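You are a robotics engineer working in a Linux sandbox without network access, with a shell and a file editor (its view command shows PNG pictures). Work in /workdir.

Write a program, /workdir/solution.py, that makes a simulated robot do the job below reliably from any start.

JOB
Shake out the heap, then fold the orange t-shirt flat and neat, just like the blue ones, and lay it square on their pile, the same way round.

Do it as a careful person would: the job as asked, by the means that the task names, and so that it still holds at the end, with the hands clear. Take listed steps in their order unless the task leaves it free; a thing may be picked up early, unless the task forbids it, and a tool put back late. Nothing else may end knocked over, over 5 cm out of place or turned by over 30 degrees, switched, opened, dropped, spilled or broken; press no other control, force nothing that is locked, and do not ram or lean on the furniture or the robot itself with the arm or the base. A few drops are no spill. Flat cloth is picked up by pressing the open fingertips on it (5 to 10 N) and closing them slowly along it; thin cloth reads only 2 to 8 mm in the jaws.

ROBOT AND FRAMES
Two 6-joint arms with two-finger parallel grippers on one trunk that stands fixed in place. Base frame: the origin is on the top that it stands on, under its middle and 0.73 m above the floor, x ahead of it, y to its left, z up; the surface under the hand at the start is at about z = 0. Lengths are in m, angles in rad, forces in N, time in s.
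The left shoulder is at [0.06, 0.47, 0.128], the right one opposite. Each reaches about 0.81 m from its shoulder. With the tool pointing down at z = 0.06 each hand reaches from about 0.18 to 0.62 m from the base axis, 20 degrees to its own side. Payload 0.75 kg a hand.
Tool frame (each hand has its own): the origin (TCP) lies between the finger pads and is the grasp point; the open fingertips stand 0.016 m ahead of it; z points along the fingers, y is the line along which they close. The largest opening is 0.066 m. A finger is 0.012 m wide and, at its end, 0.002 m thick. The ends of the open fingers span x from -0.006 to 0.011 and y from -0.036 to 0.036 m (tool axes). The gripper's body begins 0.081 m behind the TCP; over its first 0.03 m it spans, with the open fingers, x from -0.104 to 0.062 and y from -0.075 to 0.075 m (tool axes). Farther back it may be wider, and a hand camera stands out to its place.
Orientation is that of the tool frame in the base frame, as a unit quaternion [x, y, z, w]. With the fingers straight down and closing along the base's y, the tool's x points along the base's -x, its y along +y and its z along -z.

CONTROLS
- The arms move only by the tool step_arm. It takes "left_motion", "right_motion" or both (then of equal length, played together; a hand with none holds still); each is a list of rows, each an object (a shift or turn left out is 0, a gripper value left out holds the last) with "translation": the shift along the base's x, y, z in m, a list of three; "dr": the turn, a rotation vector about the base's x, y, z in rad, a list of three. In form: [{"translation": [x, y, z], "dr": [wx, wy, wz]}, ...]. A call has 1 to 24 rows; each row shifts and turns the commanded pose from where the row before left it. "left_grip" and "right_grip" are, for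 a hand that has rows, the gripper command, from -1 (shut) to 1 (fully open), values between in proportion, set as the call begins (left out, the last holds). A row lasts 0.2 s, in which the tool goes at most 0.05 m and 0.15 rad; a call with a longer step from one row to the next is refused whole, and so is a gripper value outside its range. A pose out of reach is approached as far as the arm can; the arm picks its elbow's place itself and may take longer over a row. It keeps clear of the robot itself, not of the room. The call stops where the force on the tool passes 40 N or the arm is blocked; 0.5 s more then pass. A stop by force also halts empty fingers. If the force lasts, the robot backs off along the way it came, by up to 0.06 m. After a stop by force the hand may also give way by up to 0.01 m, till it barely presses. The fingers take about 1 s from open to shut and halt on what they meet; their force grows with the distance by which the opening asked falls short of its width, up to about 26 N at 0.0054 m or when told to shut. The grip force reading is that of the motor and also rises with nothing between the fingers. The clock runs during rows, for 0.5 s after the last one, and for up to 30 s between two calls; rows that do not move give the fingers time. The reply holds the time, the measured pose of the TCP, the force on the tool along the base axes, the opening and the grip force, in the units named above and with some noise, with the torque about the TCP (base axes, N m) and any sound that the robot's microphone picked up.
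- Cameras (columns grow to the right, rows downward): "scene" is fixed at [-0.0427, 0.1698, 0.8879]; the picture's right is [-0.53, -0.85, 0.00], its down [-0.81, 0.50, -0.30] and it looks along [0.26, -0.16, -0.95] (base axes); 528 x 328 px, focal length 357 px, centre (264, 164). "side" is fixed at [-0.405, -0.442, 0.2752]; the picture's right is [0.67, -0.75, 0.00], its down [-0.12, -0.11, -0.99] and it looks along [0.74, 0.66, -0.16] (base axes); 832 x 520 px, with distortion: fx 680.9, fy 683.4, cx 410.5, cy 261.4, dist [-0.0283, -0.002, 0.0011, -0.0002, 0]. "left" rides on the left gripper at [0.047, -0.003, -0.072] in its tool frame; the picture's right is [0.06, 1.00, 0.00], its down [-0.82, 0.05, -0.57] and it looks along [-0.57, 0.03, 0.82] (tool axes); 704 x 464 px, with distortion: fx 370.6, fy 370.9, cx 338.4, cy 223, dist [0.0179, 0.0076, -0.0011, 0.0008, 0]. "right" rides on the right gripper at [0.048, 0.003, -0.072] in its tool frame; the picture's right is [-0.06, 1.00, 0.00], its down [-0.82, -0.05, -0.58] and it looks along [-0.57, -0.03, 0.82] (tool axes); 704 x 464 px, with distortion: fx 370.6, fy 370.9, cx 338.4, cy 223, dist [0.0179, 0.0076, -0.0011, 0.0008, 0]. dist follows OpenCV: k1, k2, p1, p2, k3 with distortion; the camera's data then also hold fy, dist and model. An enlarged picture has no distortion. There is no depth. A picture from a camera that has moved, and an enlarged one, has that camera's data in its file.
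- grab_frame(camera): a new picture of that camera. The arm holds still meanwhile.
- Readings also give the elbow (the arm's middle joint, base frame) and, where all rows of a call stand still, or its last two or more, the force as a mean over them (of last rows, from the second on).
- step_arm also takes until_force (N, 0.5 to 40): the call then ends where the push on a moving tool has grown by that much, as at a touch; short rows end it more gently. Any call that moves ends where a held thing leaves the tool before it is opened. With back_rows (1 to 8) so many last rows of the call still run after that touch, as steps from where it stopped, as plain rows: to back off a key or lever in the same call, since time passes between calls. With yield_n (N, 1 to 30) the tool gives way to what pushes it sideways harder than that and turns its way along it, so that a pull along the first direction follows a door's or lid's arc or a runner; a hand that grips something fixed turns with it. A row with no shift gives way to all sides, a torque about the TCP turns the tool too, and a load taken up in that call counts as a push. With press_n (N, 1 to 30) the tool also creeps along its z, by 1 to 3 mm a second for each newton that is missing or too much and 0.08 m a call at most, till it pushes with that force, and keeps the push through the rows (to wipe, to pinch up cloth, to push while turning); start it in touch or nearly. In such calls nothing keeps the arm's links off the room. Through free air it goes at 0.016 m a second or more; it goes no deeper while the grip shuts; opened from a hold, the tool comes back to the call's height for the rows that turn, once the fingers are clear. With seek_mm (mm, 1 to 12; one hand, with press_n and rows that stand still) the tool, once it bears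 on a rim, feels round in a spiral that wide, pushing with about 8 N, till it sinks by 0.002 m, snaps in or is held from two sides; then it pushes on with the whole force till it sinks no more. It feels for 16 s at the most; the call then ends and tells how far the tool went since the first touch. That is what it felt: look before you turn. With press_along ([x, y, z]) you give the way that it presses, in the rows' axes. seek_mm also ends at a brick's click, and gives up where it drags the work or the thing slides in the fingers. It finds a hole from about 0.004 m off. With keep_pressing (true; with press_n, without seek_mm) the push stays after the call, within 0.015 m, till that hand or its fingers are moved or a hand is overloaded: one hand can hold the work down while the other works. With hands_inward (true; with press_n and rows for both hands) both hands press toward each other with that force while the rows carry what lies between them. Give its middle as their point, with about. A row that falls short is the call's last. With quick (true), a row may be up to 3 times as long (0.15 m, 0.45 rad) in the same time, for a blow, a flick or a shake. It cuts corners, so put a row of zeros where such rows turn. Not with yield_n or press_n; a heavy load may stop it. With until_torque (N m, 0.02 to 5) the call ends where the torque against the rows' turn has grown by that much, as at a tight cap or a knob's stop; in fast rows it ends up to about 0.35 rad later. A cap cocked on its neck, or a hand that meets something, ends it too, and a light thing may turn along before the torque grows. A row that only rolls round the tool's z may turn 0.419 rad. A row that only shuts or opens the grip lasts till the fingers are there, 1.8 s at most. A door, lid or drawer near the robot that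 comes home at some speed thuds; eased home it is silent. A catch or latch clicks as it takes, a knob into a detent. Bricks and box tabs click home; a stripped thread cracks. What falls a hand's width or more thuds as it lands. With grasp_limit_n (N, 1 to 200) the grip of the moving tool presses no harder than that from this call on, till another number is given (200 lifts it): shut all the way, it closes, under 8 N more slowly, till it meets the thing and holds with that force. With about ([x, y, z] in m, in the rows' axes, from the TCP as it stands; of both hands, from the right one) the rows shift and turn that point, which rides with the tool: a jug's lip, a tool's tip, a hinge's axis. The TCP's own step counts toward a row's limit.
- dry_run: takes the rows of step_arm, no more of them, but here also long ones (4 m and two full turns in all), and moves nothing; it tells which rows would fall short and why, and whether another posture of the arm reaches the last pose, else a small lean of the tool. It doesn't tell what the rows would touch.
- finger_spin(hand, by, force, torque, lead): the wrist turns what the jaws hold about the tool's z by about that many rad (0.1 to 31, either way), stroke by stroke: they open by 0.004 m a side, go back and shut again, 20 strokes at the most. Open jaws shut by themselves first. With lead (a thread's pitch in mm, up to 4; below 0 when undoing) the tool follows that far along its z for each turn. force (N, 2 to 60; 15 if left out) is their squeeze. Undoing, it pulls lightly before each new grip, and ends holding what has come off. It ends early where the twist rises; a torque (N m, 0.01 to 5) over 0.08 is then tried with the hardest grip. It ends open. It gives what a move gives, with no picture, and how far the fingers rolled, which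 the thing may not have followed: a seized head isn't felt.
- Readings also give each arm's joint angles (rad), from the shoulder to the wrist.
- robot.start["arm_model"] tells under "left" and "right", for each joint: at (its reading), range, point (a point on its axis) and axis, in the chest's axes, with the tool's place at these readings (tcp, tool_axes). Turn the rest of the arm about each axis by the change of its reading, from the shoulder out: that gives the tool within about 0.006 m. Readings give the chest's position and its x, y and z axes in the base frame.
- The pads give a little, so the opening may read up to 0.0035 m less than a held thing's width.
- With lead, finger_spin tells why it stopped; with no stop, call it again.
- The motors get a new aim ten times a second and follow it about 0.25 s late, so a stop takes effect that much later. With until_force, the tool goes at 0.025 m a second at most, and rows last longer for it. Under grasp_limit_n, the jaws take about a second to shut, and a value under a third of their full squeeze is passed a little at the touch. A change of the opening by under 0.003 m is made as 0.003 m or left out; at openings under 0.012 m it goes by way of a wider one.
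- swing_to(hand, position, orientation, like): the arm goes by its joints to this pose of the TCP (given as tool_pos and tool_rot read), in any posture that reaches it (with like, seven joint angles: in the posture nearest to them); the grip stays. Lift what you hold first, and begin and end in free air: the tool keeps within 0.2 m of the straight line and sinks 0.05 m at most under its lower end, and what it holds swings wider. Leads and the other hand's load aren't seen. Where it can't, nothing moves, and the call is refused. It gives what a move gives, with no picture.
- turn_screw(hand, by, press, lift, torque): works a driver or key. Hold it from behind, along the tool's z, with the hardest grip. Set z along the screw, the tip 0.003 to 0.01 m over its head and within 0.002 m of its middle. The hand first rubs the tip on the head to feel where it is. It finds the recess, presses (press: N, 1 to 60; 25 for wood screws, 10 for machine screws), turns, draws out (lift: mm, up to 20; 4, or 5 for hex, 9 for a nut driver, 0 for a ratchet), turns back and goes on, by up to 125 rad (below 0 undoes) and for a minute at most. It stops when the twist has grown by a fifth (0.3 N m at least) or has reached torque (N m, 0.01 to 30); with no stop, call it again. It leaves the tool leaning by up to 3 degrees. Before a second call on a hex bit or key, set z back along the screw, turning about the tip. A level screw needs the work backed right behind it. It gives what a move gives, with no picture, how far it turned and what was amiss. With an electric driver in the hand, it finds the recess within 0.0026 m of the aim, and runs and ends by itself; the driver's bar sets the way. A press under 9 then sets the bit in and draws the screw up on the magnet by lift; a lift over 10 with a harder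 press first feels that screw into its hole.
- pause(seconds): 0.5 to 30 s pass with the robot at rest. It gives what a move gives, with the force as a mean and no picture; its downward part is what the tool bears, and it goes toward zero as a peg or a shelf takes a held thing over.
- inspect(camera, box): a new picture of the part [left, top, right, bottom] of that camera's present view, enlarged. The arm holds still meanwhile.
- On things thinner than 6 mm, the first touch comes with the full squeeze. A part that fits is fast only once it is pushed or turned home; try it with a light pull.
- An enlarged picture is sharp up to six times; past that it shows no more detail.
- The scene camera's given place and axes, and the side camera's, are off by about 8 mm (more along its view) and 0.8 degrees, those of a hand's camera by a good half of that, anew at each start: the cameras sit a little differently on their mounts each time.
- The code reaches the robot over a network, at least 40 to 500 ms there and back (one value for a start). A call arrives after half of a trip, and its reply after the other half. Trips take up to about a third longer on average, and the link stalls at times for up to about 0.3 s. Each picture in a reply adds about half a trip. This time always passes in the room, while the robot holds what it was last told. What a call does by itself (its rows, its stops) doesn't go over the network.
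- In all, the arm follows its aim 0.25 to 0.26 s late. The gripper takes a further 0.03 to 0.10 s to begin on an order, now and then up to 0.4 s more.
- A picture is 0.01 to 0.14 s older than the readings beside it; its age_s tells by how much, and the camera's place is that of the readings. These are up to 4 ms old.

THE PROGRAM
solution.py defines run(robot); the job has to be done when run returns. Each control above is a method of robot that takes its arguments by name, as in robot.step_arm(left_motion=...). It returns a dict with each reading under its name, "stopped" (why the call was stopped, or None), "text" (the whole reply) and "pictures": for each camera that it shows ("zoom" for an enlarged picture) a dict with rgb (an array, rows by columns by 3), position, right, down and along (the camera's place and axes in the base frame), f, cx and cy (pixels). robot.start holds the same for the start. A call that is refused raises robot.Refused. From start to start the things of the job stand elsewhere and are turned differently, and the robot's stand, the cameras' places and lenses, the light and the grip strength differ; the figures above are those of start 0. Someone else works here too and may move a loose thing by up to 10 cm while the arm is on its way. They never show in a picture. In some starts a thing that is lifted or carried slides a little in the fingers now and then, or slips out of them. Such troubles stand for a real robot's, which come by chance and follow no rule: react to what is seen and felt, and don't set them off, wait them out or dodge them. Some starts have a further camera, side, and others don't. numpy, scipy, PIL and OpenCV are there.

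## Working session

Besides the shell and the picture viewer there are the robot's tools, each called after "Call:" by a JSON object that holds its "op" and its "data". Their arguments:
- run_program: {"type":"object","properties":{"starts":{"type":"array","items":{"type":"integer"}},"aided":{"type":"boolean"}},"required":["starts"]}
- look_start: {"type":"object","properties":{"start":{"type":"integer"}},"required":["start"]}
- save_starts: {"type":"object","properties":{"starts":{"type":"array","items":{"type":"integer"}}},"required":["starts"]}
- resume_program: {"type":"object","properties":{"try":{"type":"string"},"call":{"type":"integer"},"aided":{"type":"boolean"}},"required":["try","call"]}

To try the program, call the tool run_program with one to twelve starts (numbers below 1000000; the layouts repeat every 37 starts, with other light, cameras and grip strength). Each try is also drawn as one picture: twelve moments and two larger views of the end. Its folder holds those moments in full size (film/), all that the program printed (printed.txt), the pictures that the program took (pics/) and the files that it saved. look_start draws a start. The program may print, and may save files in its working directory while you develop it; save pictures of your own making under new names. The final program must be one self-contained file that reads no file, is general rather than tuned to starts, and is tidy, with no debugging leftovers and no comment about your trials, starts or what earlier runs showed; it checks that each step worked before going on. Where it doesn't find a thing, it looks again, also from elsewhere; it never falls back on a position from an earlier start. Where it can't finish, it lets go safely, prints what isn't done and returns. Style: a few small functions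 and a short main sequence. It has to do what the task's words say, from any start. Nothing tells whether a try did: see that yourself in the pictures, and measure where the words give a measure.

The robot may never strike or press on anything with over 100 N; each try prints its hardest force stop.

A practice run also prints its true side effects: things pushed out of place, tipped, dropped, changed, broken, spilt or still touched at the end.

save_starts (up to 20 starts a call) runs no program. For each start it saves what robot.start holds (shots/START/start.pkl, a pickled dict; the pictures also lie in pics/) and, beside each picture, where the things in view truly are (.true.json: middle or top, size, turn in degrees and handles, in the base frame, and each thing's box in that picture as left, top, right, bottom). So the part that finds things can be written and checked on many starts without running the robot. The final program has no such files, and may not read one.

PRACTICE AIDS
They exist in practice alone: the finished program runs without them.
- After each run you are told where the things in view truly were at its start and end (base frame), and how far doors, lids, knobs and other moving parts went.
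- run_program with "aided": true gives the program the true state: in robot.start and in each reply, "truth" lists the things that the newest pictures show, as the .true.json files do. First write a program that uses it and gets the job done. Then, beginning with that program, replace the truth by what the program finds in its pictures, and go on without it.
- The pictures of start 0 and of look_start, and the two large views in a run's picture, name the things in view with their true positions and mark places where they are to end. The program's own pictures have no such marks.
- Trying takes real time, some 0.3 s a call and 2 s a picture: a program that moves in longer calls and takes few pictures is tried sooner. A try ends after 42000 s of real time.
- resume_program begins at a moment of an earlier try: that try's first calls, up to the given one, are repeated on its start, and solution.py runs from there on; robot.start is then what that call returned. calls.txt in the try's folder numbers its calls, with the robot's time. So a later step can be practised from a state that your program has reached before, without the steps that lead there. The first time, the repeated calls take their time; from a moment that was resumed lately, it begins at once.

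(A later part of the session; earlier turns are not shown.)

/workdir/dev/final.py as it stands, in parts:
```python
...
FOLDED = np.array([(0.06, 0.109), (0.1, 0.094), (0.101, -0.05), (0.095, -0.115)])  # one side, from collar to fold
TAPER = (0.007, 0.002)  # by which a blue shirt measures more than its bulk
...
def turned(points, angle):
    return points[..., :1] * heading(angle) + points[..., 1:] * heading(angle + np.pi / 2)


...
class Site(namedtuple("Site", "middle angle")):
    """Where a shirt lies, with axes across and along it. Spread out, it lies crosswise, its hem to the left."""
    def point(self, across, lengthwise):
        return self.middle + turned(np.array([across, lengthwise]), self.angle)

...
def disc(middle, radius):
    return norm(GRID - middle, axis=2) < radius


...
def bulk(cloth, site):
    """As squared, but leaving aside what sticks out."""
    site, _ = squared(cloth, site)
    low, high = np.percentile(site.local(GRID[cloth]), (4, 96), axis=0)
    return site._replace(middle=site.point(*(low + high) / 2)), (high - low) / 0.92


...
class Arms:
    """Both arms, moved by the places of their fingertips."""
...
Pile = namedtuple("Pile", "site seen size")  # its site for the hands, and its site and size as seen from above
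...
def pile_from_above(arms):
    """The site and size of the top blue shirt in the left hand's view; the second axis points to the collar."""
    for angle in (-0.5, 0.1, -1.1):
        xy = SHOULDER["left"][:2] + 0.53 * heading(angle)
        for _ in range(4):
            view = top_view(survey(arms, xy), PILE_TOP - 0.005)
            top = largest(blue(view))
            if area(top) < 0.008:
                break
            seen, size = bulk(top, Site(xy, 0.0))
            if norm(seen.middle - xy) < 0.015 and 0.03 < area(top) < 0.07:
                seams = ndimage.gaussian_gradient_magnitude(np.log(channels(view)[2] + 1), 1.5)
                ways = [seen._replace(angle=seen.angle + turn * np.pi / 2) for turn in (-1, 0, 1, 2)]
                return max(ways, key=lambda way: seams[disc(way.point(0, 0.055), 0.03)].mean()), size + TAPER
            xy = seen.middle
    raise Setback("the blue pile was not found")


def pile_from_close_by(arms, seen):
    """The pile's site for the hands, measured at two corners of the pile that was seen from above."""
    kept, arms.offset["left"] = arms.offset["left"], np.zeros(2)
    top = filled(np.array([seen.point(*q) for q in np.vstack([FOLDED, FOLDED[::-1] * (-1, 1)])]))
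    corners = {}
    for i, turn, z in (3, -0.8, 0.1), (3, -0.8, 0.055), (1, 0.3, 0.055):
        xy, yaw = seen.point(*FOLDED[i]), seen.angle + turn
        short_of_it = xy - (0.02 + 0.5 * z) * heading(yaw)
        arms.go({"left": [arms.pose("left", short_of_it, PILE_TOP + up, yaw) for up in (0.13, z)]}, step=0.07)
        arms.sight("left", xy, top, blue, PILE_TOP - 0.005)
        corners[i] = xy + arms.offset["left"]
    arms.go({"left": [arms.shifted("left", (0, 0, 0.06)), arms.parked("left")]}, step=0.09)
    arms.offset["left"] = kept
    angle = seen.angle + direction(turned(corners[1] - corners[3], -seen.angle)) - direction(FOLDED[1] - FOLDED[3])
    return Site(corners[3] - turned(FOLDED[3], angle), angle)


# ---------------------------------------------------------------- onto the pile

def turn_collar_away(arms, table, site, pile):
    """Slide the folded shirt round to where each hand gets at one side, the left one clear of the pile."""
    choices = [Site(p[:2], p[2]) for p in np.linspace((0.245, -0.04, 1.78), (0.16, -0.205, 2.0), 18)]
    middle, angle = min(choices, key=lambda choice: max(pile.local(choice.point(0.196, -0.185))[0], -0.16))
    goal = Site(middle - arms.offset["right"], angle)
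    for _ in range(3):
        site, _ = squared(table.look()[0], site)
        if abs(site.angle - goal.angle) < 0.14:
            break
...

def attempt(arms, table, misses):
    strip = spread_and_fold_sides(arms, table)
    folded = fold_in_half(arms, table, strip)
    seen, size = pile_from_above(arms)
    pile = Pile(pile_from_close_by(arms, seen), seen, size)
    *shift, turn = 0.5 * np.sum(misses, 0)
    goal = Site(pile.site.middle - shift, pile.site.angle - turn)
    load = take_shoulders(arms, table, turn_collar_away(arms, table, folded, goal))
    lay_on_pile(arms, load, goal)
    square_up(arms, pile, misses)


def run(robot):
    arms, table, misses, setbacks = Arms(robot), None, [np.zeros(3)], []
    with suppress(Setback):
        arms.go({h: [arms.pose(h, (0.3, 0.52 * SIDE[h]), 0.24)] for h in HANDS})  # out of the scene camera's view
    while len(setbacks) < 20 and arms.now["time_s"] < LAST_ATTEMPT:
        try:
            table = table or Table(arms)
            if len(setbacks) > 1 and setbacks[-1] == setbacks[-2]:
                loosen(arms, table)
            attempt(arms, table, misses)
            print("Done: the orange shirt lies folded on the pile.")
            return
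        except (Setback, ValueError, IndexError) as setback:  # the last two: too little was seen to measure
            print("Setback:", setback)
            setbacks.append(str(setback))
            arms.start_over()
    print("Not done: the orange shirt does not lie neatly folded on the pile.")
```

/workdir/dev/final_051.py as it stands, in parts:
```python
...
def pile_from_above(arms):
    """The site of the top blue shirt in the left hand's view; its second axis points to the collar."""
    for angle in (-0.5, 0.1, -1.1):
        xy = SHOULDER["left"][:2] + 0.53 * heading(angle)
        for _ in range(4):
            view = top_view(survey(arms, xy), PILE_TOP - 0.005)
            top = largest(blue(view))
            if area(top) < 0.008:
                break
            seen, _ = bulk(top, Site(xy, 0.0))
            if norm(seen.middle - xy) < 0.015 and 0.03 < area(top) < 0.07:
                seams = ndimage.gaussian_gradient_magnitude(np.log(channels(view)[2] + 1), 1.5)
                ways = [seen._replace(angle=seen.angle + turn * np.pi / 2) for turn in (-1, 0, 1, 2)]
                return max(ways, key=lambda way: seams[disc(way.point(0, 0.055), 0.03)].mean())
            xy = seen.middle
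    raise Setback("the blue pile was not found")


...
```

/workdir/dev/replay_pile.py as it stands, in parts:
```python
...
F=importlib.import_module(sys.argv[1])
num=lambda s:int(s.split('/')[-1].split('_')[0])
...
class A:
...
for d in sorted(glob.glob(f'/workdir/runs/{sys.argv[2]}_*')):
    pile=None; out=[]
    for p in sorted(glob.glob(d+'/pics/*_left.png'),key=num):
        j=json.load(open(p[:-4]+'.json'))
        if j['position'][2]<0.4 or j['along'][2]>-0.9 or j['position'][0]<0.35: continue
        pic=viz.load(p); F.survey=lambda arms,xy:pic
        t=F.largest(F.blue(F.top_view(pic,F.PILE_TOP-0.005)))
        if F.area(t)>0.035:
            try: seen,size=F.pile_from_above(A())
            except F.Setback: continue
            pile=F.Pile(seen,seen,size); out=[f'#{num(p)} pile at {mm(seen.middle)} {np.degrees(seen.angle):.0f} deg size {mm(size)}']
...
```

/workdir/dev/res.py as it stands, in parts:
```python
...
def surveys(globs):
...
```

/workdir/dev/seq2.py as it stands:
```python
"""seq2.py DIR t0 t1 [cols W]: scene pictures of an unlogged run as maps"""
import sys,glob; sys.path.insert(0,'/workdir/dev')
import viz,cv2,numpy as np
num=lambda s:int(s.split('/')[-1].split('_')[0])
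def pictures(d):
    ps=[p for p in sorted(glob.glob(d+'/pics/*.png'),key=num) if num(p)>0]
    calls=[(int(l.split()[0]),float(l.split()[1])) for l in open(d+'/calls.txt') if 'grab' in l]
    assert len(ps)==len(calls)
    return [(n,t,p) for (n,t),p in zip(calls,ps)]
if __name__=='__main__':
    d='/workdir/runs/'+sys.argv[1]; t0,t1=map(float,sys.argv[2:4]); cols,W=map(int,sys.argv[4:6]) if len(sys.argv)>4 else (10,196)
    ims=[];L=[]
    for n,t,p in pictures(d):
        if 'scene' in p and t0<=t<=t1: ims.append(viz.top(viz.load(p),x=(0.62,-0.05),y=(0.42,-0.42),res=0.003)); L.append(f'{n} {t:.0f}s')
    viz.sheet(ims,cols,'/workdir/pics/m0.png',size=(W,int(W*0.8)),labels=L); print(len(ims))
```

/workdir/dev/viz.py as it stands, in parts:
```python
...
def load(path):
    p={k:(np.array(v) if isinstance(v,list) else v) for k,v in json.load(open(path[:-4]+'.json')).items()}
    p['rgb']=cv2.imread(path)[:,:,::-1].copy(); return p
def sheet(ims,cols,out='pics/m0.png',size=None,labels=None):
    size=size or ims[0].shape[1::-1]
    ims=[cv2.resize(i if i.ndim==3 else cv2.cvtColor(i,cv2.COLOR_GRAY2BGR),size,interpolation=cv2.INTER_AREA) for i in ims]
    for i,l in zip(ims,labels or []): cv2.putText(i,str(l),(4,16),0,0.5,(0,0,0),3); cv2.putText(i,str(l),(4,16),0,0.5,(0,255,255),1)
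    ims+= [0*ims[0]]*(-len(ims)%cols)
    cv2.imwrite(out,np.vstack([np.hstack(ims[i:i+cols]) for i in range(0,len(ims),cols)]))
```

View /workdir/pics/m0.png

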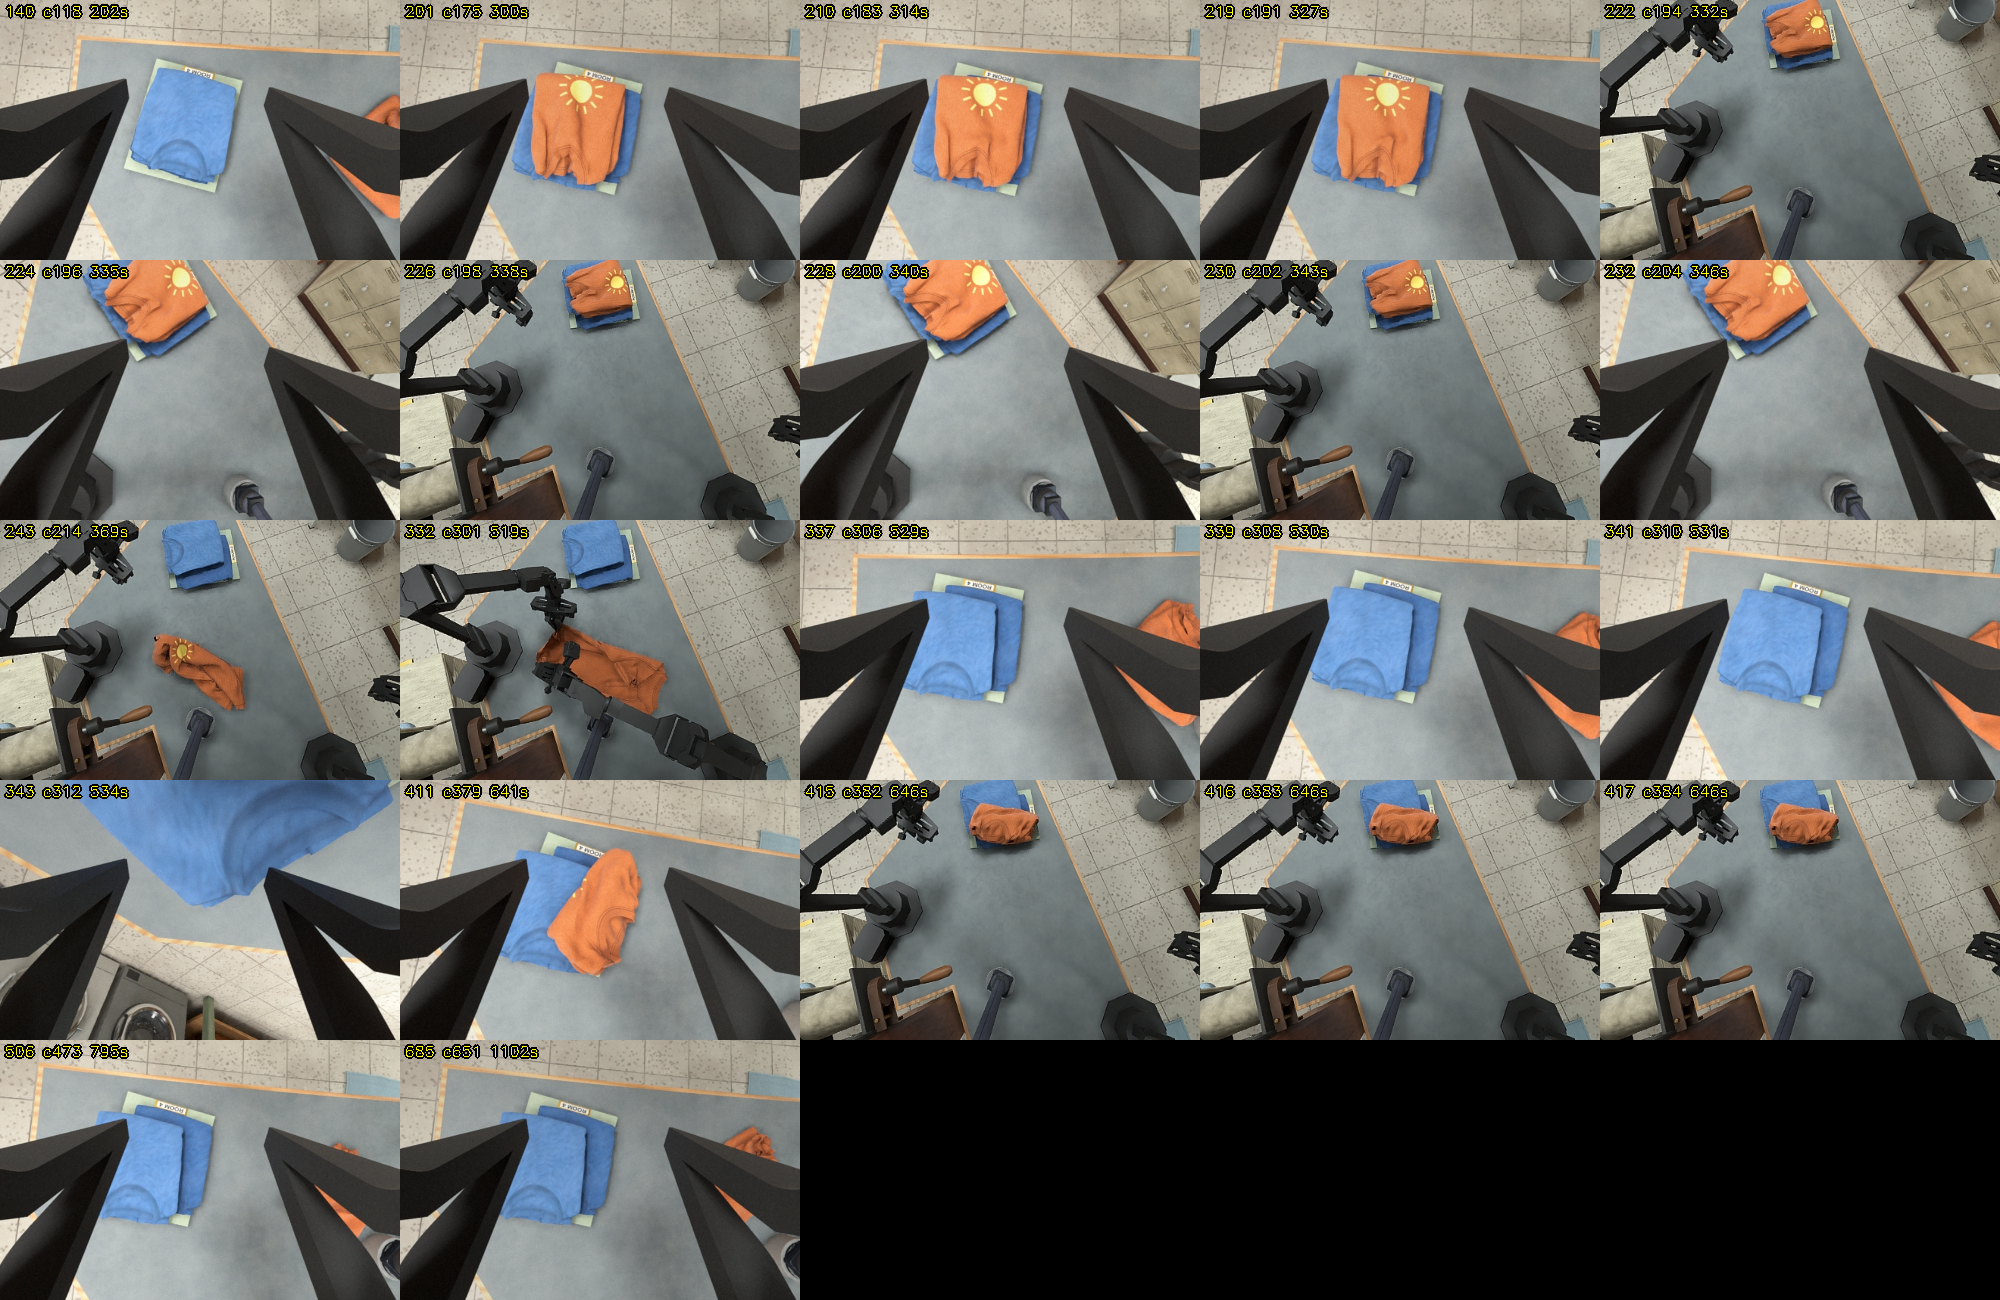

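View /workdir/runs/052_start167878/film.png

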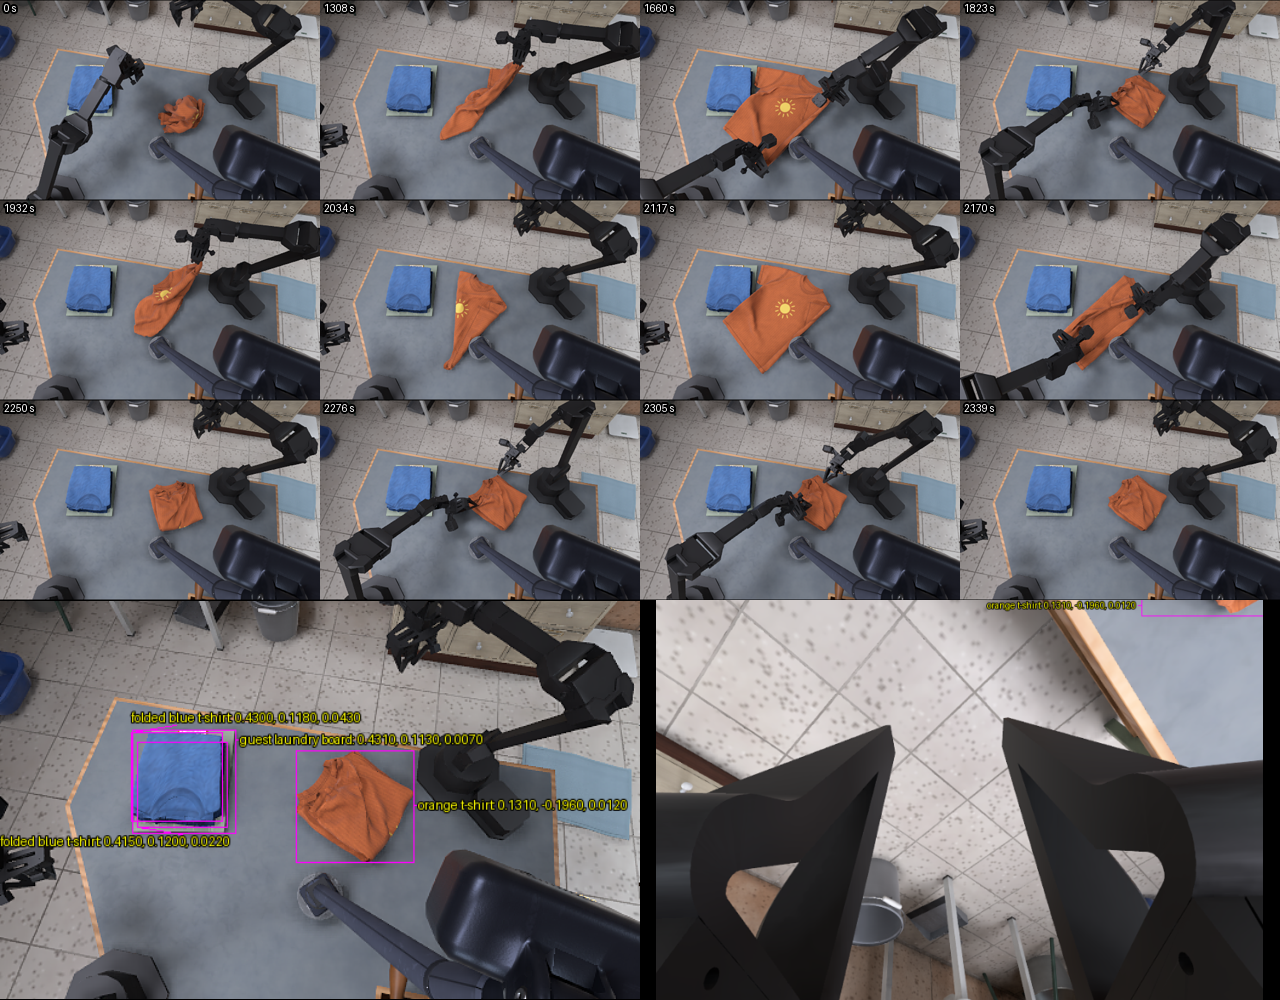

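```bash
cd /workdir && cat > /tmp/a.py <<'EOF'
import sys; sys.path.insert(0,'/workdir/dev')
import viz,cv2,numpy as np
from seq2 import pictures,num
P=pictures('/workdir/runs/052_start167878')
ims=[];L=[]
for n,t,p in P:
    if 'scene' in p and (1785<t<1890 or 2240<t<2340):
        im=cv2.imread(p); h,w=im.shape[:2]
        ims.append(cv2.resize(im[int(.1*h):int(.8*h),int(.25*w):int(.8*w)],(330,262),interpolation=cv2.INTER_CUBIC)); L.append(f'c{n} {t:.0f}s')
print(L)
viz.sheet(ims,6,'/workdir/pics/m0.png',labels=L)
EOF
python3 /tmp/a.py; for d in runs/04[5-9]_* runs/05*; do s=${d##*start}; s=${s%%_*}; l=$((s % 37)); if [ $l = 9 ] || [ $l = 31 ]; then echo $d $l; tail -n 2 $d/printed.txt | cut -c1-200; fi; done
```

```text
['c834 1795s', 'c840 1809s', 'c841 1809s', 'c844 1814s', 'c849 1823s', 'c851 1826s', 'c861 1846s', 'c864 1852s', 'c869 1861s', 'c871 1863s', 'c882 1886s', 'c883 1887s', 'c884 1887s', 'c1057 2250s', 'c1063 2262s', 'c1064 2262s', 'c1067 2267s', 'c1072 2276s', 'c1074 2278s', 'c1084 2300s', 'c1087 2305s', 'c1092 2314s', 'c1094 2316s']
runs/045_start142 31
Done: the orange shirt lies folded on the pile.
runs/046_start157 9
Setback: stopped in row 16 (left hand): the held thing left the tool; the commanded pose is now the measured one
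Setback: the end of the shirt could not be picked up
runs/047_start194 9
Done: the orange shirt lies folded on the pile.
runs/047_start216 31
Done: the orange shirt lies folded on the pile.
runs/048_start231 9
runs/048_start253 31
runs/049_start268 9
runs/050_start327 31
runs/052_start167878 9
Setback: the folded shirt could not be picked up
Not done: the orange shirt does not lie neatly folded on the pile.
```

View /workdir/pics/m0.png

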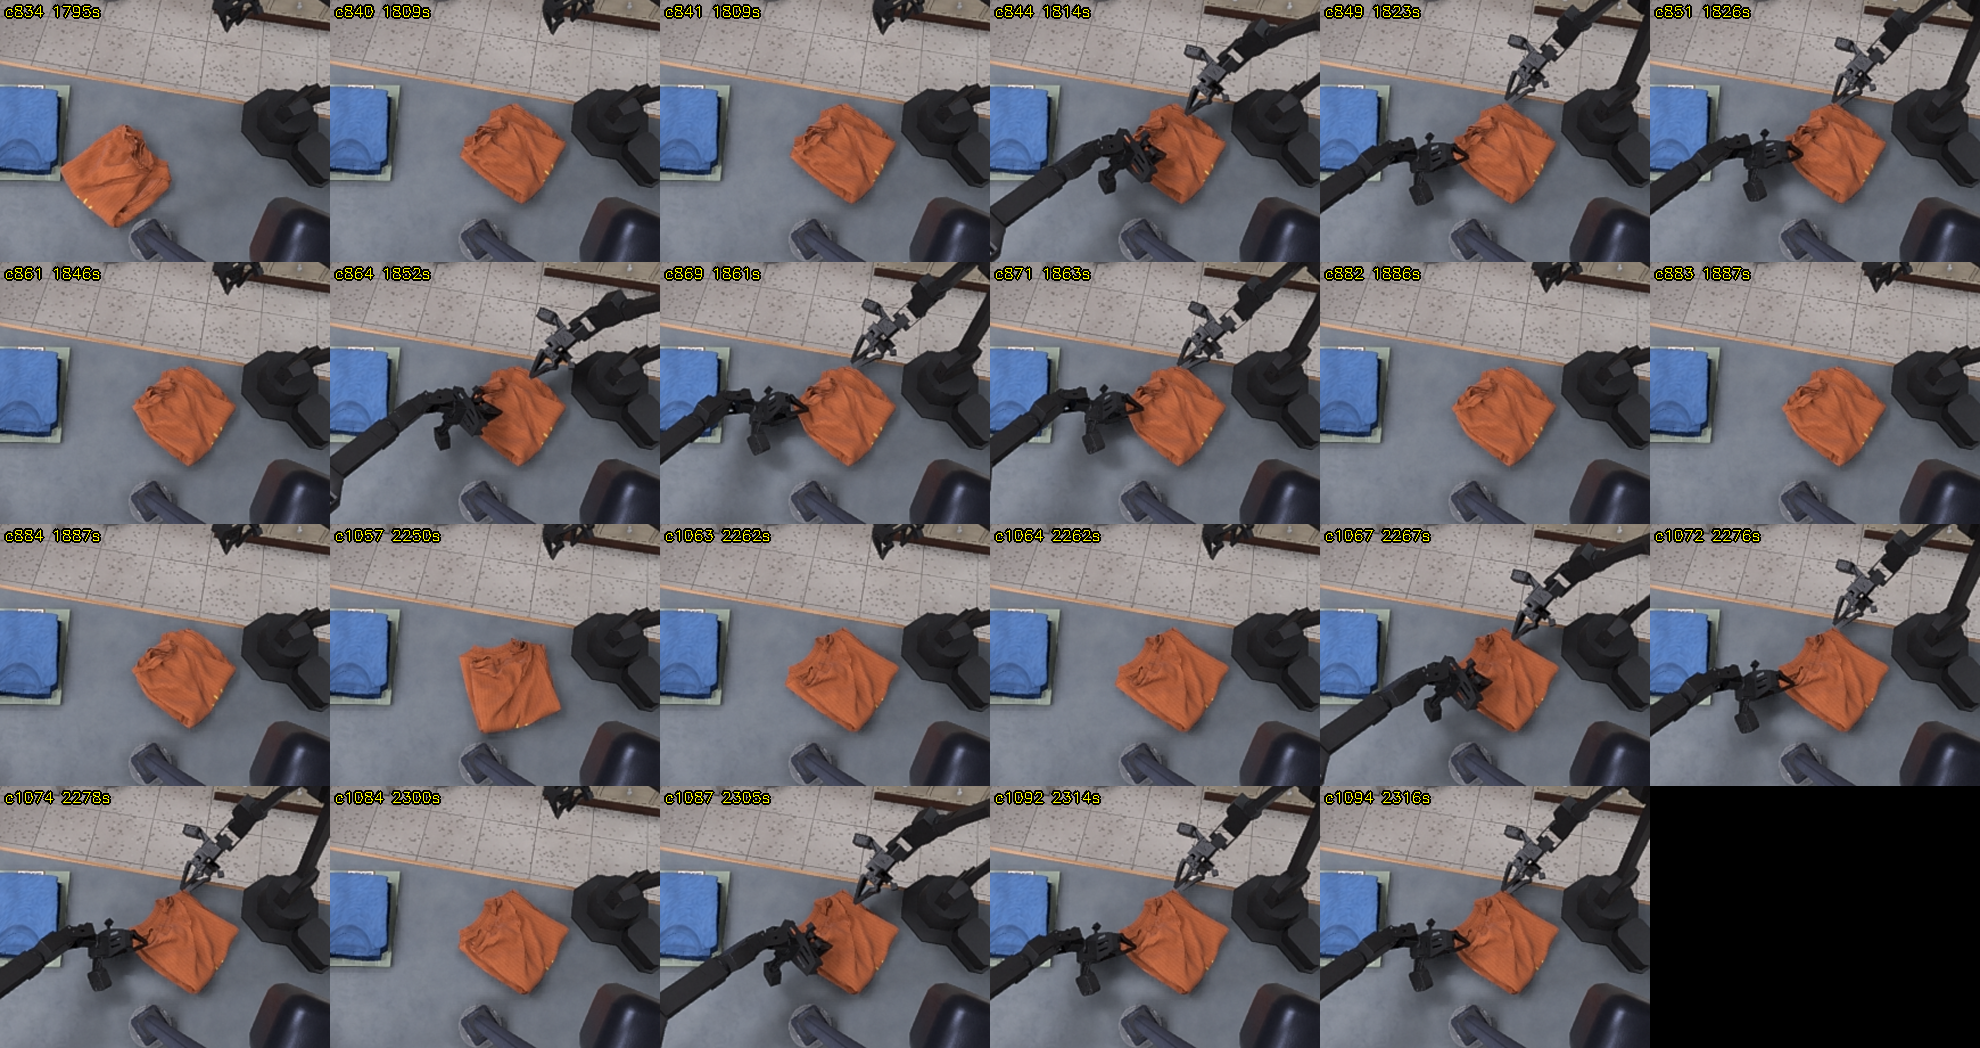

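```bash
cd /workdir && cp dev/final_052.py dev/final.py && python3 - <<'EOF'
p='/workdir/dev/final.py'; s=open(p).read()
def rep(a,b):
    global s
    assert s.count(a)==1,a
    s=s.replace(a,b)
rep("            seen, size = bulk(top, Site(xy, 0.0))\n","            seen, _ = bulk(top, Site(xy, 0.0))\n")
rep("                return max(ways, key=lambda way: seams[disc(way.point(0, 0.055), 0.03)].mean()), size + TAPER\n",
    "                return bulk(top, max(ways, key=lambda way: seams[disc(way.point(0, 0.055), 0.03)].mean()))\n")
rep('''    return Site(corners[3] - turned(FOLDED[3], angle), angle)

''','''    return Site(corners[3] - turned(FOLDED[3], angle), angle)


def find_pile(arms, surveys):
    """The pile where it now lies, with the size and the way round that the first of the surveys gave.

    A top shirt that was nudged since then bares the edges of the one below, which would mislead."""
    surveys.append(pile_from_above(arms))
    (first, size), (seen, _) = surveys[0], surveys[-1]
    seen = seen._replace(angle=first.angle + (seen.angle - first.angle + np.pi / 4) % (np.pi / 2) - np.pi / 4)
    return Pile(pile_from_close_by(arms, seen), seen, size + TAPER)

''')
rep("def attempt(arms, table, misses):","def attempt(arms, table, surveys, misses):")
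rep('''    seen, size = pile_from_above(arms)
    pile = Pile(pile_from_close_by(arms, seen), seen, size)
''','''    pile = find_pile(arms, surveys)
''')
rep("    arms, table, misses, setbacks = Arms(robot), None, [np.zeros(3)], []\n","    arms, table, surveys, misses, setbacks = Arms(robot), None, [], [np.zeros(3)], []\n")
rep("            attempt(arms, table, misses)\n","            attempt(arms, table, surveys, misses)\n")
open(p,'w').write(s)
p='/workdir/dev/replay_pile.py'; s=open(p).read()
rep("    pile=None; out=[]\n","    pile=None; out=[]; surveys=[]; F.pile_from_close_by=lambda arms,seen:seen\n")
rep("            try: seen,size=F.pile_from_above(A())\n","            try: _,seen,size=F.find_pile(A(),surveys)\n")
rep("    for p in sorted(glob.glob(d+'/pics/*_left.png'),key=num):\n        j=json.load(open(p[:-4]+'.json'))\n        if j['position'][2]<0.4 or j['along'][2]>-0.9 or j['position'][0]<0.35: continue\n",
    "    J=lambda p:json.load(open(p[:-4]+'.json'))\n    ps=[p for p in sorted(glob.glob(d+'/pics/*_left.png'),key=num) for j in [J(p)] if j['position'][2]>0.4 and j['along'][2]<-0.9 and j['position'][0]>0.35]\n    for p in ps:\n        if any(0<num(q)-num(p)<=3 for q in ps): continue\n")
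open('/workdir/dev/replay_pile2.py','w').write(s)
EOF
diff dev/final_052.py dev/final.py; (timeout 200 python3 dev/replay_pile2.py final 051 2>&1 | grep -v Warn > /tmp/r51.txt &) ; timeout 200 python3 dev/replay_pile2.py final 052 2>&1 | grep -v Warn; echo; cat /tmp/r51.txt
```

```text
1041c1041
<             seen, size = bulk(top, Site(xy, 0.0))
---
>             seen, _ = bulk(top, Site(xy, 0.0))
1045c1045
<                 return max(ways, key=lambda way: seams[disc(way.point(0, 0.055), 0.03)].mean()), size + TAPER
---
>                 return bulk(top, max(ways, key=lambda way: seams[disc(way.point(0, 0.055), 0.03)].mean()))
1066a1067,1076
> def find_pile(arms, surveys):
>     """The pile where it now lies, with the size and the way round that the first of the surveys gave.
> 
>     A top shirt that was nudged since then bares the edges of the one below, which would mislead."""
>     surveys.append(pile_from_above(arms))
>     (first, size), (seen, _) = surveys[0], surveys[-1]
>     seen = seen._replace(angle=first.angle + (seen.angle - first.angle + np.pi / 4) % (np.pi / 2) - np.pi / 4)
>     return Pile(pile_from_close_by(arms, seen), seen, size + TAPER)
> 
> 
1276c1286
< def attempt(arms, table, misses):
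---
> def attempt(arms, table, surveys, misses):
1279,1280c1289
<     seen, size = pile_from_above(arms)
<     pile = Pile(pile_from_close_by(arms, seen), seen, size)
---
>     pile = find_pile(arms, surveys)
1289c1298
<     arms, table, misses, setbacks = Arms(robot), None, [np.zeros(3)], []
---
>     arms, table, surveys, misses, setbacks = Arms(robot), None, [], [np.zeros(3)], []
1297c1306
<             attempt(arms, table, misses)
---
>             attempt(arms, table, surveys, misses)
179566  #140 pile at [562 238] 34 deg size [206 229]         #201 off 32 turn 0.13 neat False
179566  #140 pile at [562 238] 34 deg size [206 229]         #210 off 29 turn 0.17 neat False
179566  #140 pile at [562 238] 34 deg size [206 229]         #219 off 27 turn 0.17 neat False
179566  #341 pile at [567 258] 37 deg size [206 229]         #411 the shirt does not lie face up on the pile
179566  #506 pile at [541 243] 34 deg size [206 229]         #562 the shirt does not lie face up on the pile
179566  #685 pile at [543 245] 34 deg size [206 229]         #748 the shirt does not lie face up on the pile
179566  #911 pile at [544 246] 34 deg size [206 229]         #968 the shirt does not lie face up on the pile
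179566  #1110 pile at [543 245] 36 deg size [206 229]        #1167 the shirt does not lie face up on the pile
2185    #125 pile at [551 265] 27 deg size [203 225]         #180 off 23 turn 0.12 neat True
2185    #125 pile at [551 265] 27 deg size [203 225]         #189 off 17 turn 0.12 neat True
2185    #125 pile at [551 265] 27 deg size [203 225]         #198 off 18 turn 0.15 neat False
2185    #334 pile at [551 265] 25 deg size [203 225]         #386 off 14 turn -0.07 neat True
249769  #286 pile at [502 195] 57 deg size [201 221]         #337 off 21 turn -0.07 neat True
249769  #286 pile at [502 195] 57 deg size [201 221]         #345 off 8 turn 0.03 neat True
249769  #534 pile at [502 195] 57 deg size [201 221]         #580 off 30 turn -0.13 neat True
249769  #534 pile at [502 195] 57 deg size [201 221]         #589 off 16 turn -0.08 neat False
249769  #534 pile at [502 195] 57 deg size [201 221]         #597 off 11 turn -0.06 neat False
249769  #894 pile at [502 194] 57 deg size [201 221]         #941 off 9 turn 0.10 neat True
249769  #894 pile at [502 194] 57 deg size [201 221]         #949 off 9 turn 0.10 neat True
249769  #1148 pile at [502 194] 57 deg size [201 221]        #1204 off 10 turn -0.01 neat True
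249769  #1148 pile at [502 194] 57 deg size [201 221]        #1212 off 5 turn -0.01 neat True
282350  #115 pile at [563 231] 48 deg size [203 227]         #170 off 18 turn 0.11 neat True
282350  #115 pile at [563 231] 48 deg size [203 227]         #179 off 11 turn 0.02 neat True
282350  #389 pile at [563 231] 46 deg size [203 227]         #443 off 36 turn 0.11 neat False
282350  #389 pile at [563 231] 46 deg size [203 227]         #451 off 27 turn 0.10 neat False
282350  #389 pile at [563 231] 46 deg size [203 227]         #460 off 24 turn 0.08 neat False
282350  #636 pile at [564 231] 46 deg size [203 227]         #694 off 16 turn -0.07 neat True
282350  #636 pile at [564 231] 46 deg size [203 227]         #702 off 7 turn -0.02 neat True
282350  #636 pile at [564 231] 46 deg size [203 227]         #710 off 6 turn -0.01 neat True
282350  #921 pile at [564 231] 48 deg size [203 227]         #981 off 13 turn 0.00 neat True
390044  #291 pile at [547 266] 42 deg size [199 217]         #336 off 10 turn 0.03 neat True
427617  #238 pile at [553 233] 47 deg size [204 226]         #284 off 13 turn 0.10 neat True
427617  #238 pile at [553 233] 47 deg size [204 226]         #293 off 12 turn 0.09 neat True
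427617  #238 pile at [553 233] 47 deg size [204 226]         #301 off 12 turn 0.10 neat True
427617  #487 pile at [553 233] 47 deg size [204 226]         #533 off 8 turn -0.03 neat True
427617  #487 pile at [553 233] 47 deg size [204 226]         #542 off 6 turn -0.03 neat True
427617  #672 pile at [553 233] 46 deg size [204 226]         #718 off 3 turn 0.00 neat False
427617  #816 pile at [553 233] 45 deg size [204 226]         #870 off 10 turn -0.05 neat False
427617  #1056 pile at [553 233] 46 deg size [204 226]        #1105 off 17 turn -0.04 neat True
427617  #1056 pile at [553 233] 46 deg size [204 226]        #1113 off 15 turn -0.04 neat True
434040  #236 pile at [486 183] 30 deg size [204 225]         #297 off 5 turn 0.06 neat True
508365  #351 pile at [538 253] 40 deg size [206 227]         #411 off 18 turn 0.02 neat False
508365  #585 pile at [538 253] 40 deg size [206 227]         #637 off 6 turn 0.04 neat True
538486  #281 pile at [500 209] 46 deg size [200 220]         #331 off 21 turn -0.01 neat True
538486  #281 pile at [500 209] 46 deg size [200 220]         #339 off 9 turn 0.05 neat True
538486  #461 pile at [500 208] 47 deg size [200 220]         #510 off 18 turn -0.06 neat True
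538486  #461 pile at [500 208] 47 deg size [200 220]         #519 off 8 turn -0.06 neat True
538486  #708 pile at [499 208] 45 deg size [200 220]         #752 off 14 turn 0.03 neat True
538486  #708 pile at [499 208] 45 deg size [200 220]         #760 off 11 turn 0.10 neat True
538486  #708 pile at [499 208] 45 deg size [200 220]         #769 off 8 turn 0.07 neat False
538486  #896 pile at [499 208] 45 deg size [200 220]         #945 off 11 turn -0.02 neat True
571567  #200 pile at [571 266] 36 deg size [200 220]         #270 off 17 turn -0.09 neat False
571567  #894 pile at [572 266] 38 deg size [200 220]         #949 off 8 turn -0.04 neat True
838528  #122 pile at [568 270] 36 deg size [201 221]         #181 off 17 turn -0.06 neat False
838528  #453 pile at [568 270] 34 deg size [201 221]         #513 off 15 turn 0.05 neat True

114595  #202 pile at [578 216] 37 deg size [211 233]         #251 off 28 turn 0.07 neat False
114595  #202 pile at [578 216] 37 deg size [211 233]         #259 off 16 turn -0.06 neat False
114595  #666 pile at [578 216] 39 deg size [211 233]         #717 off 5 turn -0.01 neat True
15223   #247 pile at [552 234] 50 deg size [204 226]         #298 off 29 turn -0.19 neat False
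15223   #391 pile at [551 233] 52 deg size [204 226]         #444 off 23 turn -0.15 neat True
15223   #391 pile at [551 233] 52 deg size [204 226]         #452 off 17 turn -0.15 neat True
15223   #391 pile at [551 233] 52 deg size [204 226]         #460 off 14 turn -0.10 neat False
193409  #145 pile at [556 238] 24 deg size [205 227]         #212 off 12 turn 0.01 neat True
339146  #420 pile at [511 203] 52 deg size [200 221]         #464 off 32 turn -0.02 neat True
339146  #420 pile at [511 203] 52 deg size [200 221]         #472 off 23 turn -0.04 neat False
339146  #602 pile at [511 203] 50 deg size [200 221]         #648 off 18 turn 0.16 neat True
339146  #602 pile at [511 203] 50 deg size [200 221]         #657 off 8 turn 0.07 neat True
419131  #264 pile at [569 237] 38 deg size [208 229]         #320 off 11 turn 0.07 neat True
426810  #208 pile at [578 255] 54 deg size [205 227]         #265 off 11 turn -0.04 neat True
487593  #162 pile at [531 242] 49 deg size [204 226]         #208 off 25 turn -0.09 neat False
487593  #298 pile at [531 243] 47 deg size [204 226]         #343 off 29 turn -0.09 neat False
487593  #298 pile at [531 243] 47 deg size [204 226]         #351 off 9 turn -0.08 neat False
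657118  #159 pile at [568 224] 45 deg size [207 229]         #206 off 35 turn 0.05 neat False
657118  #475 pile at [568 225] 45 deg size [207 229]         #523 off 25 turn 0.06 neat False
657118  #475 pile at [568 225] 45 deg size [207 229]         #532 off 12 turn 0.01 neat False
657118  #702 pile at [568 225] 46 deg size [207 229]         #760 off 9 turn 0.00 neat True
688015  #203 pile at [486 152] 54 deg size [211 233]         #252 off 18 turn 0.01 neat False
84446   #298 pile at [493 183] 39 deg size [200 220]         #355 off 16 turn 0.08 neat True
84446   #298 pile at [493 183] 39 deg size [200 220]         #363 off 12 turn 0.14 neat True
84446   #298 pile at [493 183] 39 deg size [200 220]         #372 off 10 turn 0.11 neat True
846031  #173 pile at [557 205] 58 deg size [209 232]         #241 off 24 turn 0.01 neat False
973076  #179 pile at [555 269] 47 deg size [206 227]         #233 off 12 turn 0.03 neat True
```

```bash
cd /workdir && for r in $(seq -w 020 052); do d=$(ls -d runs/${r}_* 2>/dev/null | head -1); [ -n "$d" ] && echo "$r n=$(ls -d runs/${r}_* | wc -l) birth $(stat -c %w $d | cut -c6-19) change $(stat -c %z $d/calls.txt | cut -c6-19) max $(for e in runs/${r}_*; do tail -1 $e/calls.txt | awk '{printf "%d\n", $2}'; done | sort -n | tail -1) sum $(for e in runs/${r}_*; do tail -1 $e/calls.txt; done | awk '{s+=$2} END {printf "%d", s}') $(basename $d)"; done; sed -n 1,80p dev/fake.py
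```

```text
020 n=1 birth 01-03 20:28:16 change 01-03 20:28:16 max 186 sum 186 020_start0
021 n=1 birth 01-03 20:28:16 change 01-03 20:28:16 max 196 sum 196 021_start0
022 n=1 birth 01-03 20:28:16 change 01-03 20:28:16 max 155 sum 155 022_start0
023 n=1 birth 01-03 20:28:16 change 01-03 20:28:16 max 190 sum 190 023_start0
024 n=1 birth 01-03 20:28:16 change 01-03 20:28:16 max 179 sum 179 024_start0
025 n=1 birth 01-03 20:28:16 change 01-03 20:28:16 max 226 sum 226 025_start0
026 n=1 birth 01-03 20:28:18 change 01-03 20:28:18 max 177 sum 177 026_start0
027 n=1 birth 01-03 20:28:18 change 01-03 20:28:18 max 191 sum 191 027_start0
028 n=1 birth 01-03 20:28:18 change 01-03 20:28:18 max 172 sum 172 028_start0
029 n=12 birth 01-03 20:28:18 change 01-03 20:28:18 max 12 sum 119 029_start0
030 n=1 birth 01-03 20:28:18 change 01-03 20:28:18 max 181 sum 181 030_start0
031 n=12 birth 01-03 20:28:20 change 01-03 20:28:20 max 276 sum 2636 031_start12
032 n=1 birth 01-03 20:28:22 change 01-03 20:28:22 max 181 sum 181 032_start4
033 n=1 birth 01-03 20:28:23 change 01-03 20:28:23 max 200 sum 200 033_start4
034 n=1 birth 01-03 20:28:25 change 01-03 20:28:25 max 178 sum 178 034_start4
035 n=1 birth 01-03 20:28:25 change 01-03 20:28:25 max 173 sum 173 035_start4
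036 n=1 birth 01-03 20:28:25 change 01-03 20:28:25 max 200 sum 200 036_start4
037 n=1 birth 01-03 20:28:25 change 01-03 20:28:25 max 200 sum 200 037_start4
038 n=1 birth 01-03 20:28:25 change 01-03 20:28:25 max 182 sum 182 038_start23
039 n=1 birth 01-03 20:28:26 change 01-03 20:28:26 max 222 sum 222 039_start23
040 n=12 birth 01-03 20:28:32 change 01-03 20:28:32 max 218 sum 2599 040_start0
041 n=12 birth 01-03 20:30:21 change 01-03 21:41:02 max 1039 sum 4930 041_start0
042 n=12 birth 01-03 22:50:40 change 01-03 23:53:48 max 420 sum 3811 042_start0
043 n=12 birth 01-04 00:39:38 change 01-04 01:00:47 max 470 sum 4334 043_start0
044 n=12 birth 01-04 02:30:15 change 01-04 03:18:21 max 578 sum 3400 044_start100
045 n=12 birth 01-04 04:07:04 change 01-04 05:48:41 max 1614 sum 7270 045_start113
046 n=12 birth 01-04 06:06:54 change 01-04 07:16:09 max 529 sum 4514 046_start148
047 n=12 birth 01-04 07:55:32 change 01-04 09:41:32 max 526 sum 5088 047_start188
048 n=12 birth 01-04 09:54:57 change 01-04 11:28:32 max 425 sum 4057 048_start222
049 n=12 birth 01-04 11:45:24 change 01-04 14:00:24 max 794 sum 8077 049_start260
050 n=12 birth 01-04 14:24:25 change 01-04 16:37:17 max 671 sum 6939 050_start298
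051 n=12 birth 01-04 17:32:07 change 01-04 21:57:59 max 1688 sum 9747 051_start114595
052 n=12 birth 01-04 23:07:18 change 01-05 08:47:35 max 2408 sum 17799 052_start167878
"""Kinematic stand-in with a scripted cloth, only to catch coding errors before a slow run."""
import glob, pickle, json, sys, os, numpy as np, cv2, time
sys.path.insert(0,'/workdir/dev')
from scipy.spatial.transform import Rotation as R
import job, viz
from job import *
def ik(h,p,r):
    w=np.array(p)-r.apply([0,0,0.2])-SHOULDER[h]; b=np.arctan2(w[1],w[0]); d=norm(w)
    f=np.arctan2(np.hypot(*w[:2]),w[2])+np.arccos(min(1,d/0.606)); z=(R.from_euler('ZY',[b,f]).inv()*r).apply([0,0,1])
    return d,np.arccos(z[2]),np.arctan2(z[1],z[0]),np.hypot(*w[:2])
class Fake:
    front=False
    class Refused(Exception): pass
    def __init__(s,n):
        s.start=pickle.load(open(f'/workdir/shots/{n}/start.pkl','rb')); s.s=dict(s.start); s.s['text']=''; s.warn=[]; s.trace={h:[] for h in HANDS}
        k=sorted(glob.glob(f'/workdir/keep/*_start{n}/002_scene.png')); v=top_view(viz.load(k[0]) if k else s.start['pictures']['scene']); s.cloth=largest(orange(v)&(GRID[...,0]>-0.03))
        s.bg=cv2.inpaint(v,grown(s.cloth,0.03).astype('u1'),5,cv2.INPAINT_NS); s.bg[~grown(v.any(2),-0.004)]=110; s.v=v
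    def step_arm(s,**k):
        assert s.s['time_s']<400
        s.s=dict(s.s); m=3 if k.get('quick') else 1; ns=set()
        for h in HANDS:
            rows=k.get(h+'_motion')
            if rows is None: assert h+'_grip' not in k; continue
            assert 1<=len(rows)<=24; ns.add(len(rows)); json.dumps(k)
            for r in rows:
                d,w=np.array(r.get('translation',[0,0,0])),np.array(r.get('dr',[0,0,0.]))
                assert norm(d)<=0.05*m and norm(w)<=0.15*m,(d,w)
                p=s.s[h+'_tool_pos']=(s.s[h+'_tool_pos']+d).round(5).tolist(); rot=R.from_rotvec(w)*R.from_quat(s.s[h+'_tool_rot']); s.s[h+'_tool_rot']=rot.as_quat().tolist()
                dd,pitch,roll,rad=ik(h,p,rot); s.trace[h].append(p); s.roll(h,p,rot)
                if not(0.15<dd<0.602 and pitch<2.15 and (abs(roll)<2.2 and pitch>0.15 or abs(np.sin(roll))*pitch<0.03) and rad>0.04): s.warn.append((s.s['time_s'],h[0],np.round([dd,pitch,roll,rad],2).tolist(),np.round(p,2).tolist()))
            if h+'_grip' in k:
                assert -1<=k[h+'_grip']<=1; s.s[h+'_finger_gap']=max(0.007,(k[h+'_grip']+1)*0.033); s.s[h+'_gripper_force']=26 if k[h+'_grip']==-1 else 0
        assert len(ns)==1; s.s['time_s']=round(s.s['time_s']+0.75+0.2*ns.pop(),1); return s.s
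    def roll(s,h,p,r):
        w=np.array(p)-r.apply([0,0,0.2])-SHOULDER[h]; b=np.arctan2(w[1],w[0])
        f=np.arctan2(np.hypot(*w[:2]),w[2])+np.arccos(min(1,norm(w)/0.606)); a,pitch,c=(R.from_euler('ZY',[b,f]).inv()*r).as_euler('ZYZ')
        if pitch<0.1 or abs(a)>2.5: c+=a
        q=np.unwrap([s.s[h+'_joint angles'][6],-SIDE[h]*c])[1]; s.s[h+'_joint angles']=[-SIDE[h]*b,0,0,0,0,0,q]
        if abs(q)>2.97: s.warn.append((s.s['time_s'],h[0],'ROLL',round(q,2)))
    def grab_frame(s,camera):
        p=dict(s.start['pictures'][camera])
        if camera in HANDS:
            r=R.from_quat(s.s[camera+'_tool_rot'])*R.from_quat(s.start[camera+'_tool_rot']).inv()
            p['position']=s.s[camera+'_tool_pos']+r.apply(p['position']-s.start[camera+'_tool_pos'])
            for a in('right','down','along'): p[a]=r.apply(p[a])
        H,W=p['rgb'].shape[:2]; u,v=np.meshgrid(np.arange(W)+.5,np.arange(H)+.5)
        d=((u-p['cx'])/p['f'])[...,None]*p['right']+((v-p['cy'])/p['f'])[...,None]*p['down']+p['along']
        P=(p['position']+d*((0.005-p['position'][2])/np.minimum(d[...,2:],-1e-3)))[...,:2]-((0.012,-0.008) if camera in HANDS else 0)
        t=s.bg.copy(); t[s.cloth]=(200,100,50); t[(norm(GRID-(0.2,0),axis=2)<0.03)&s.front]=(210,190,60); c=((GRID[0,0]-P)/CELL).astype('f4')
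        p['rgb']=cv2.remap(t,c[...,1],c[...,0],cv2.INTER_LINEAR,borderMode=cv2.BORDER_REPLICATE); return {'pictures':{camera:p}}
def F(arms): return arms.robot.__dict__.get("r",arms.robot)
def after(name,fn):
    f=getattr(job,name)
    def w(*a,**k): r=f(*a,**k); fn(*a,**k); return r
    setattr(job,name,w)
def flat(site,rho): 
    th=site.angle; return fit_depth(np.array([*site.middle,th,np.pi,rho,0.02]),GRID)>0
def trailed(arms,table,h,length): F(arms).cloth=norm((GRID-(table.lane,-0.08))/(0.07,0.43*length),axis=2)<1
def laid(arms,ends,far,angle,k=0):
    fr=sys._getframe(2)
    if fr.f_code.co_name in("lay_sideways","lay2"): F(arms).cloth=flat(fr.f_locals['site'],0.3); F(arms).front=not F(arms).front; return
    H,S=np.array([0.158,0.218]),np.array([-0.25,-0.12]); hh=HANDS[F(arms).variant]; a,b=arms.tip(hh)[:2],arms.tip(OTHER[hh])[:2]
    if hh=='right': H,S=H*(-1,1),S*(-1,1)
    th=direction(b-a)-direction(S-H); n=heading(direction(S-H)+np.pi/2); n*=np.sign(n[1])
    F(arms).cloth=fit_depth(np.array([*(a-turned(H,th)),th,direction(n),n@H,0]),GRID)>0; F(arms).D=F(arms).cloth; F(arms).variant=0
def folded(arms,table,site,holds,sign,w=0): F(arms).cloth=flat(site,0.1)&((GRID-site.middle)@heading(site.angle)<(0.1 if sign>0 else 1)); F(arms).site=site
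def slid(arms,hand,site,goal,b=0,z=0):
    q=goal.local(GRID); F(arms).cloth=(abs(q[...,0])<0.1)&(abs(q[...,1])<(0.235 if b else 0.122))
after('slide',slid); after('trail',trailed); after('shake_and_lay',laid); after('fold_side',folded)
job.square_up=lambda a,p,m:(survey(a,p.seen.middle),a.go({'left':[a.parked('left')]},step=0.1),job.slide(a,'left',p.site._replace(angle=p.site.angle+0.1),p.site,z=0.06))
if __name__=='__main__':
    ims=[];L=[]
    for i,n in enumerate(sys.argv[1:]):
        log=[]; job.note=lambda *a:(log.append(' '.join(map(str,a))),open('/tmp/fake.log','w').write('\n'.join(log)))
        f=Fake(int(n.rstrip('lr'))); f.site=Site(np.zeros(2),0); f.variant=int(n[-1]=='r'); t=time.time(); job.run(f)
        print(n,'t',f.s['time_s'],'cpu',round(time.time()-t),[l for l in log if l.startswith(('SETBACK','site '+HANDS[f.variant]))],len(f.warn),list({w[0]:w for w in f.warn}.values())[:4])
        open('/tmp/fake.log','w').write('\n'.join(log))
        o=f.v[:,:,::-1].copy()
        for m,c in((f.D,(255,0,255)),(flat(f.site,0.3),(0,255,0))): o[m&~ndimage.binary_erosion(m,iterations=2)]=c
        for h,c in zip(HANDS,((255,255,0),(0,255,255))): cv2.polylines(o,[cells(np.array(f.trace[h])[:,:2])[:,::-1].copy()],False,c,1)
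```

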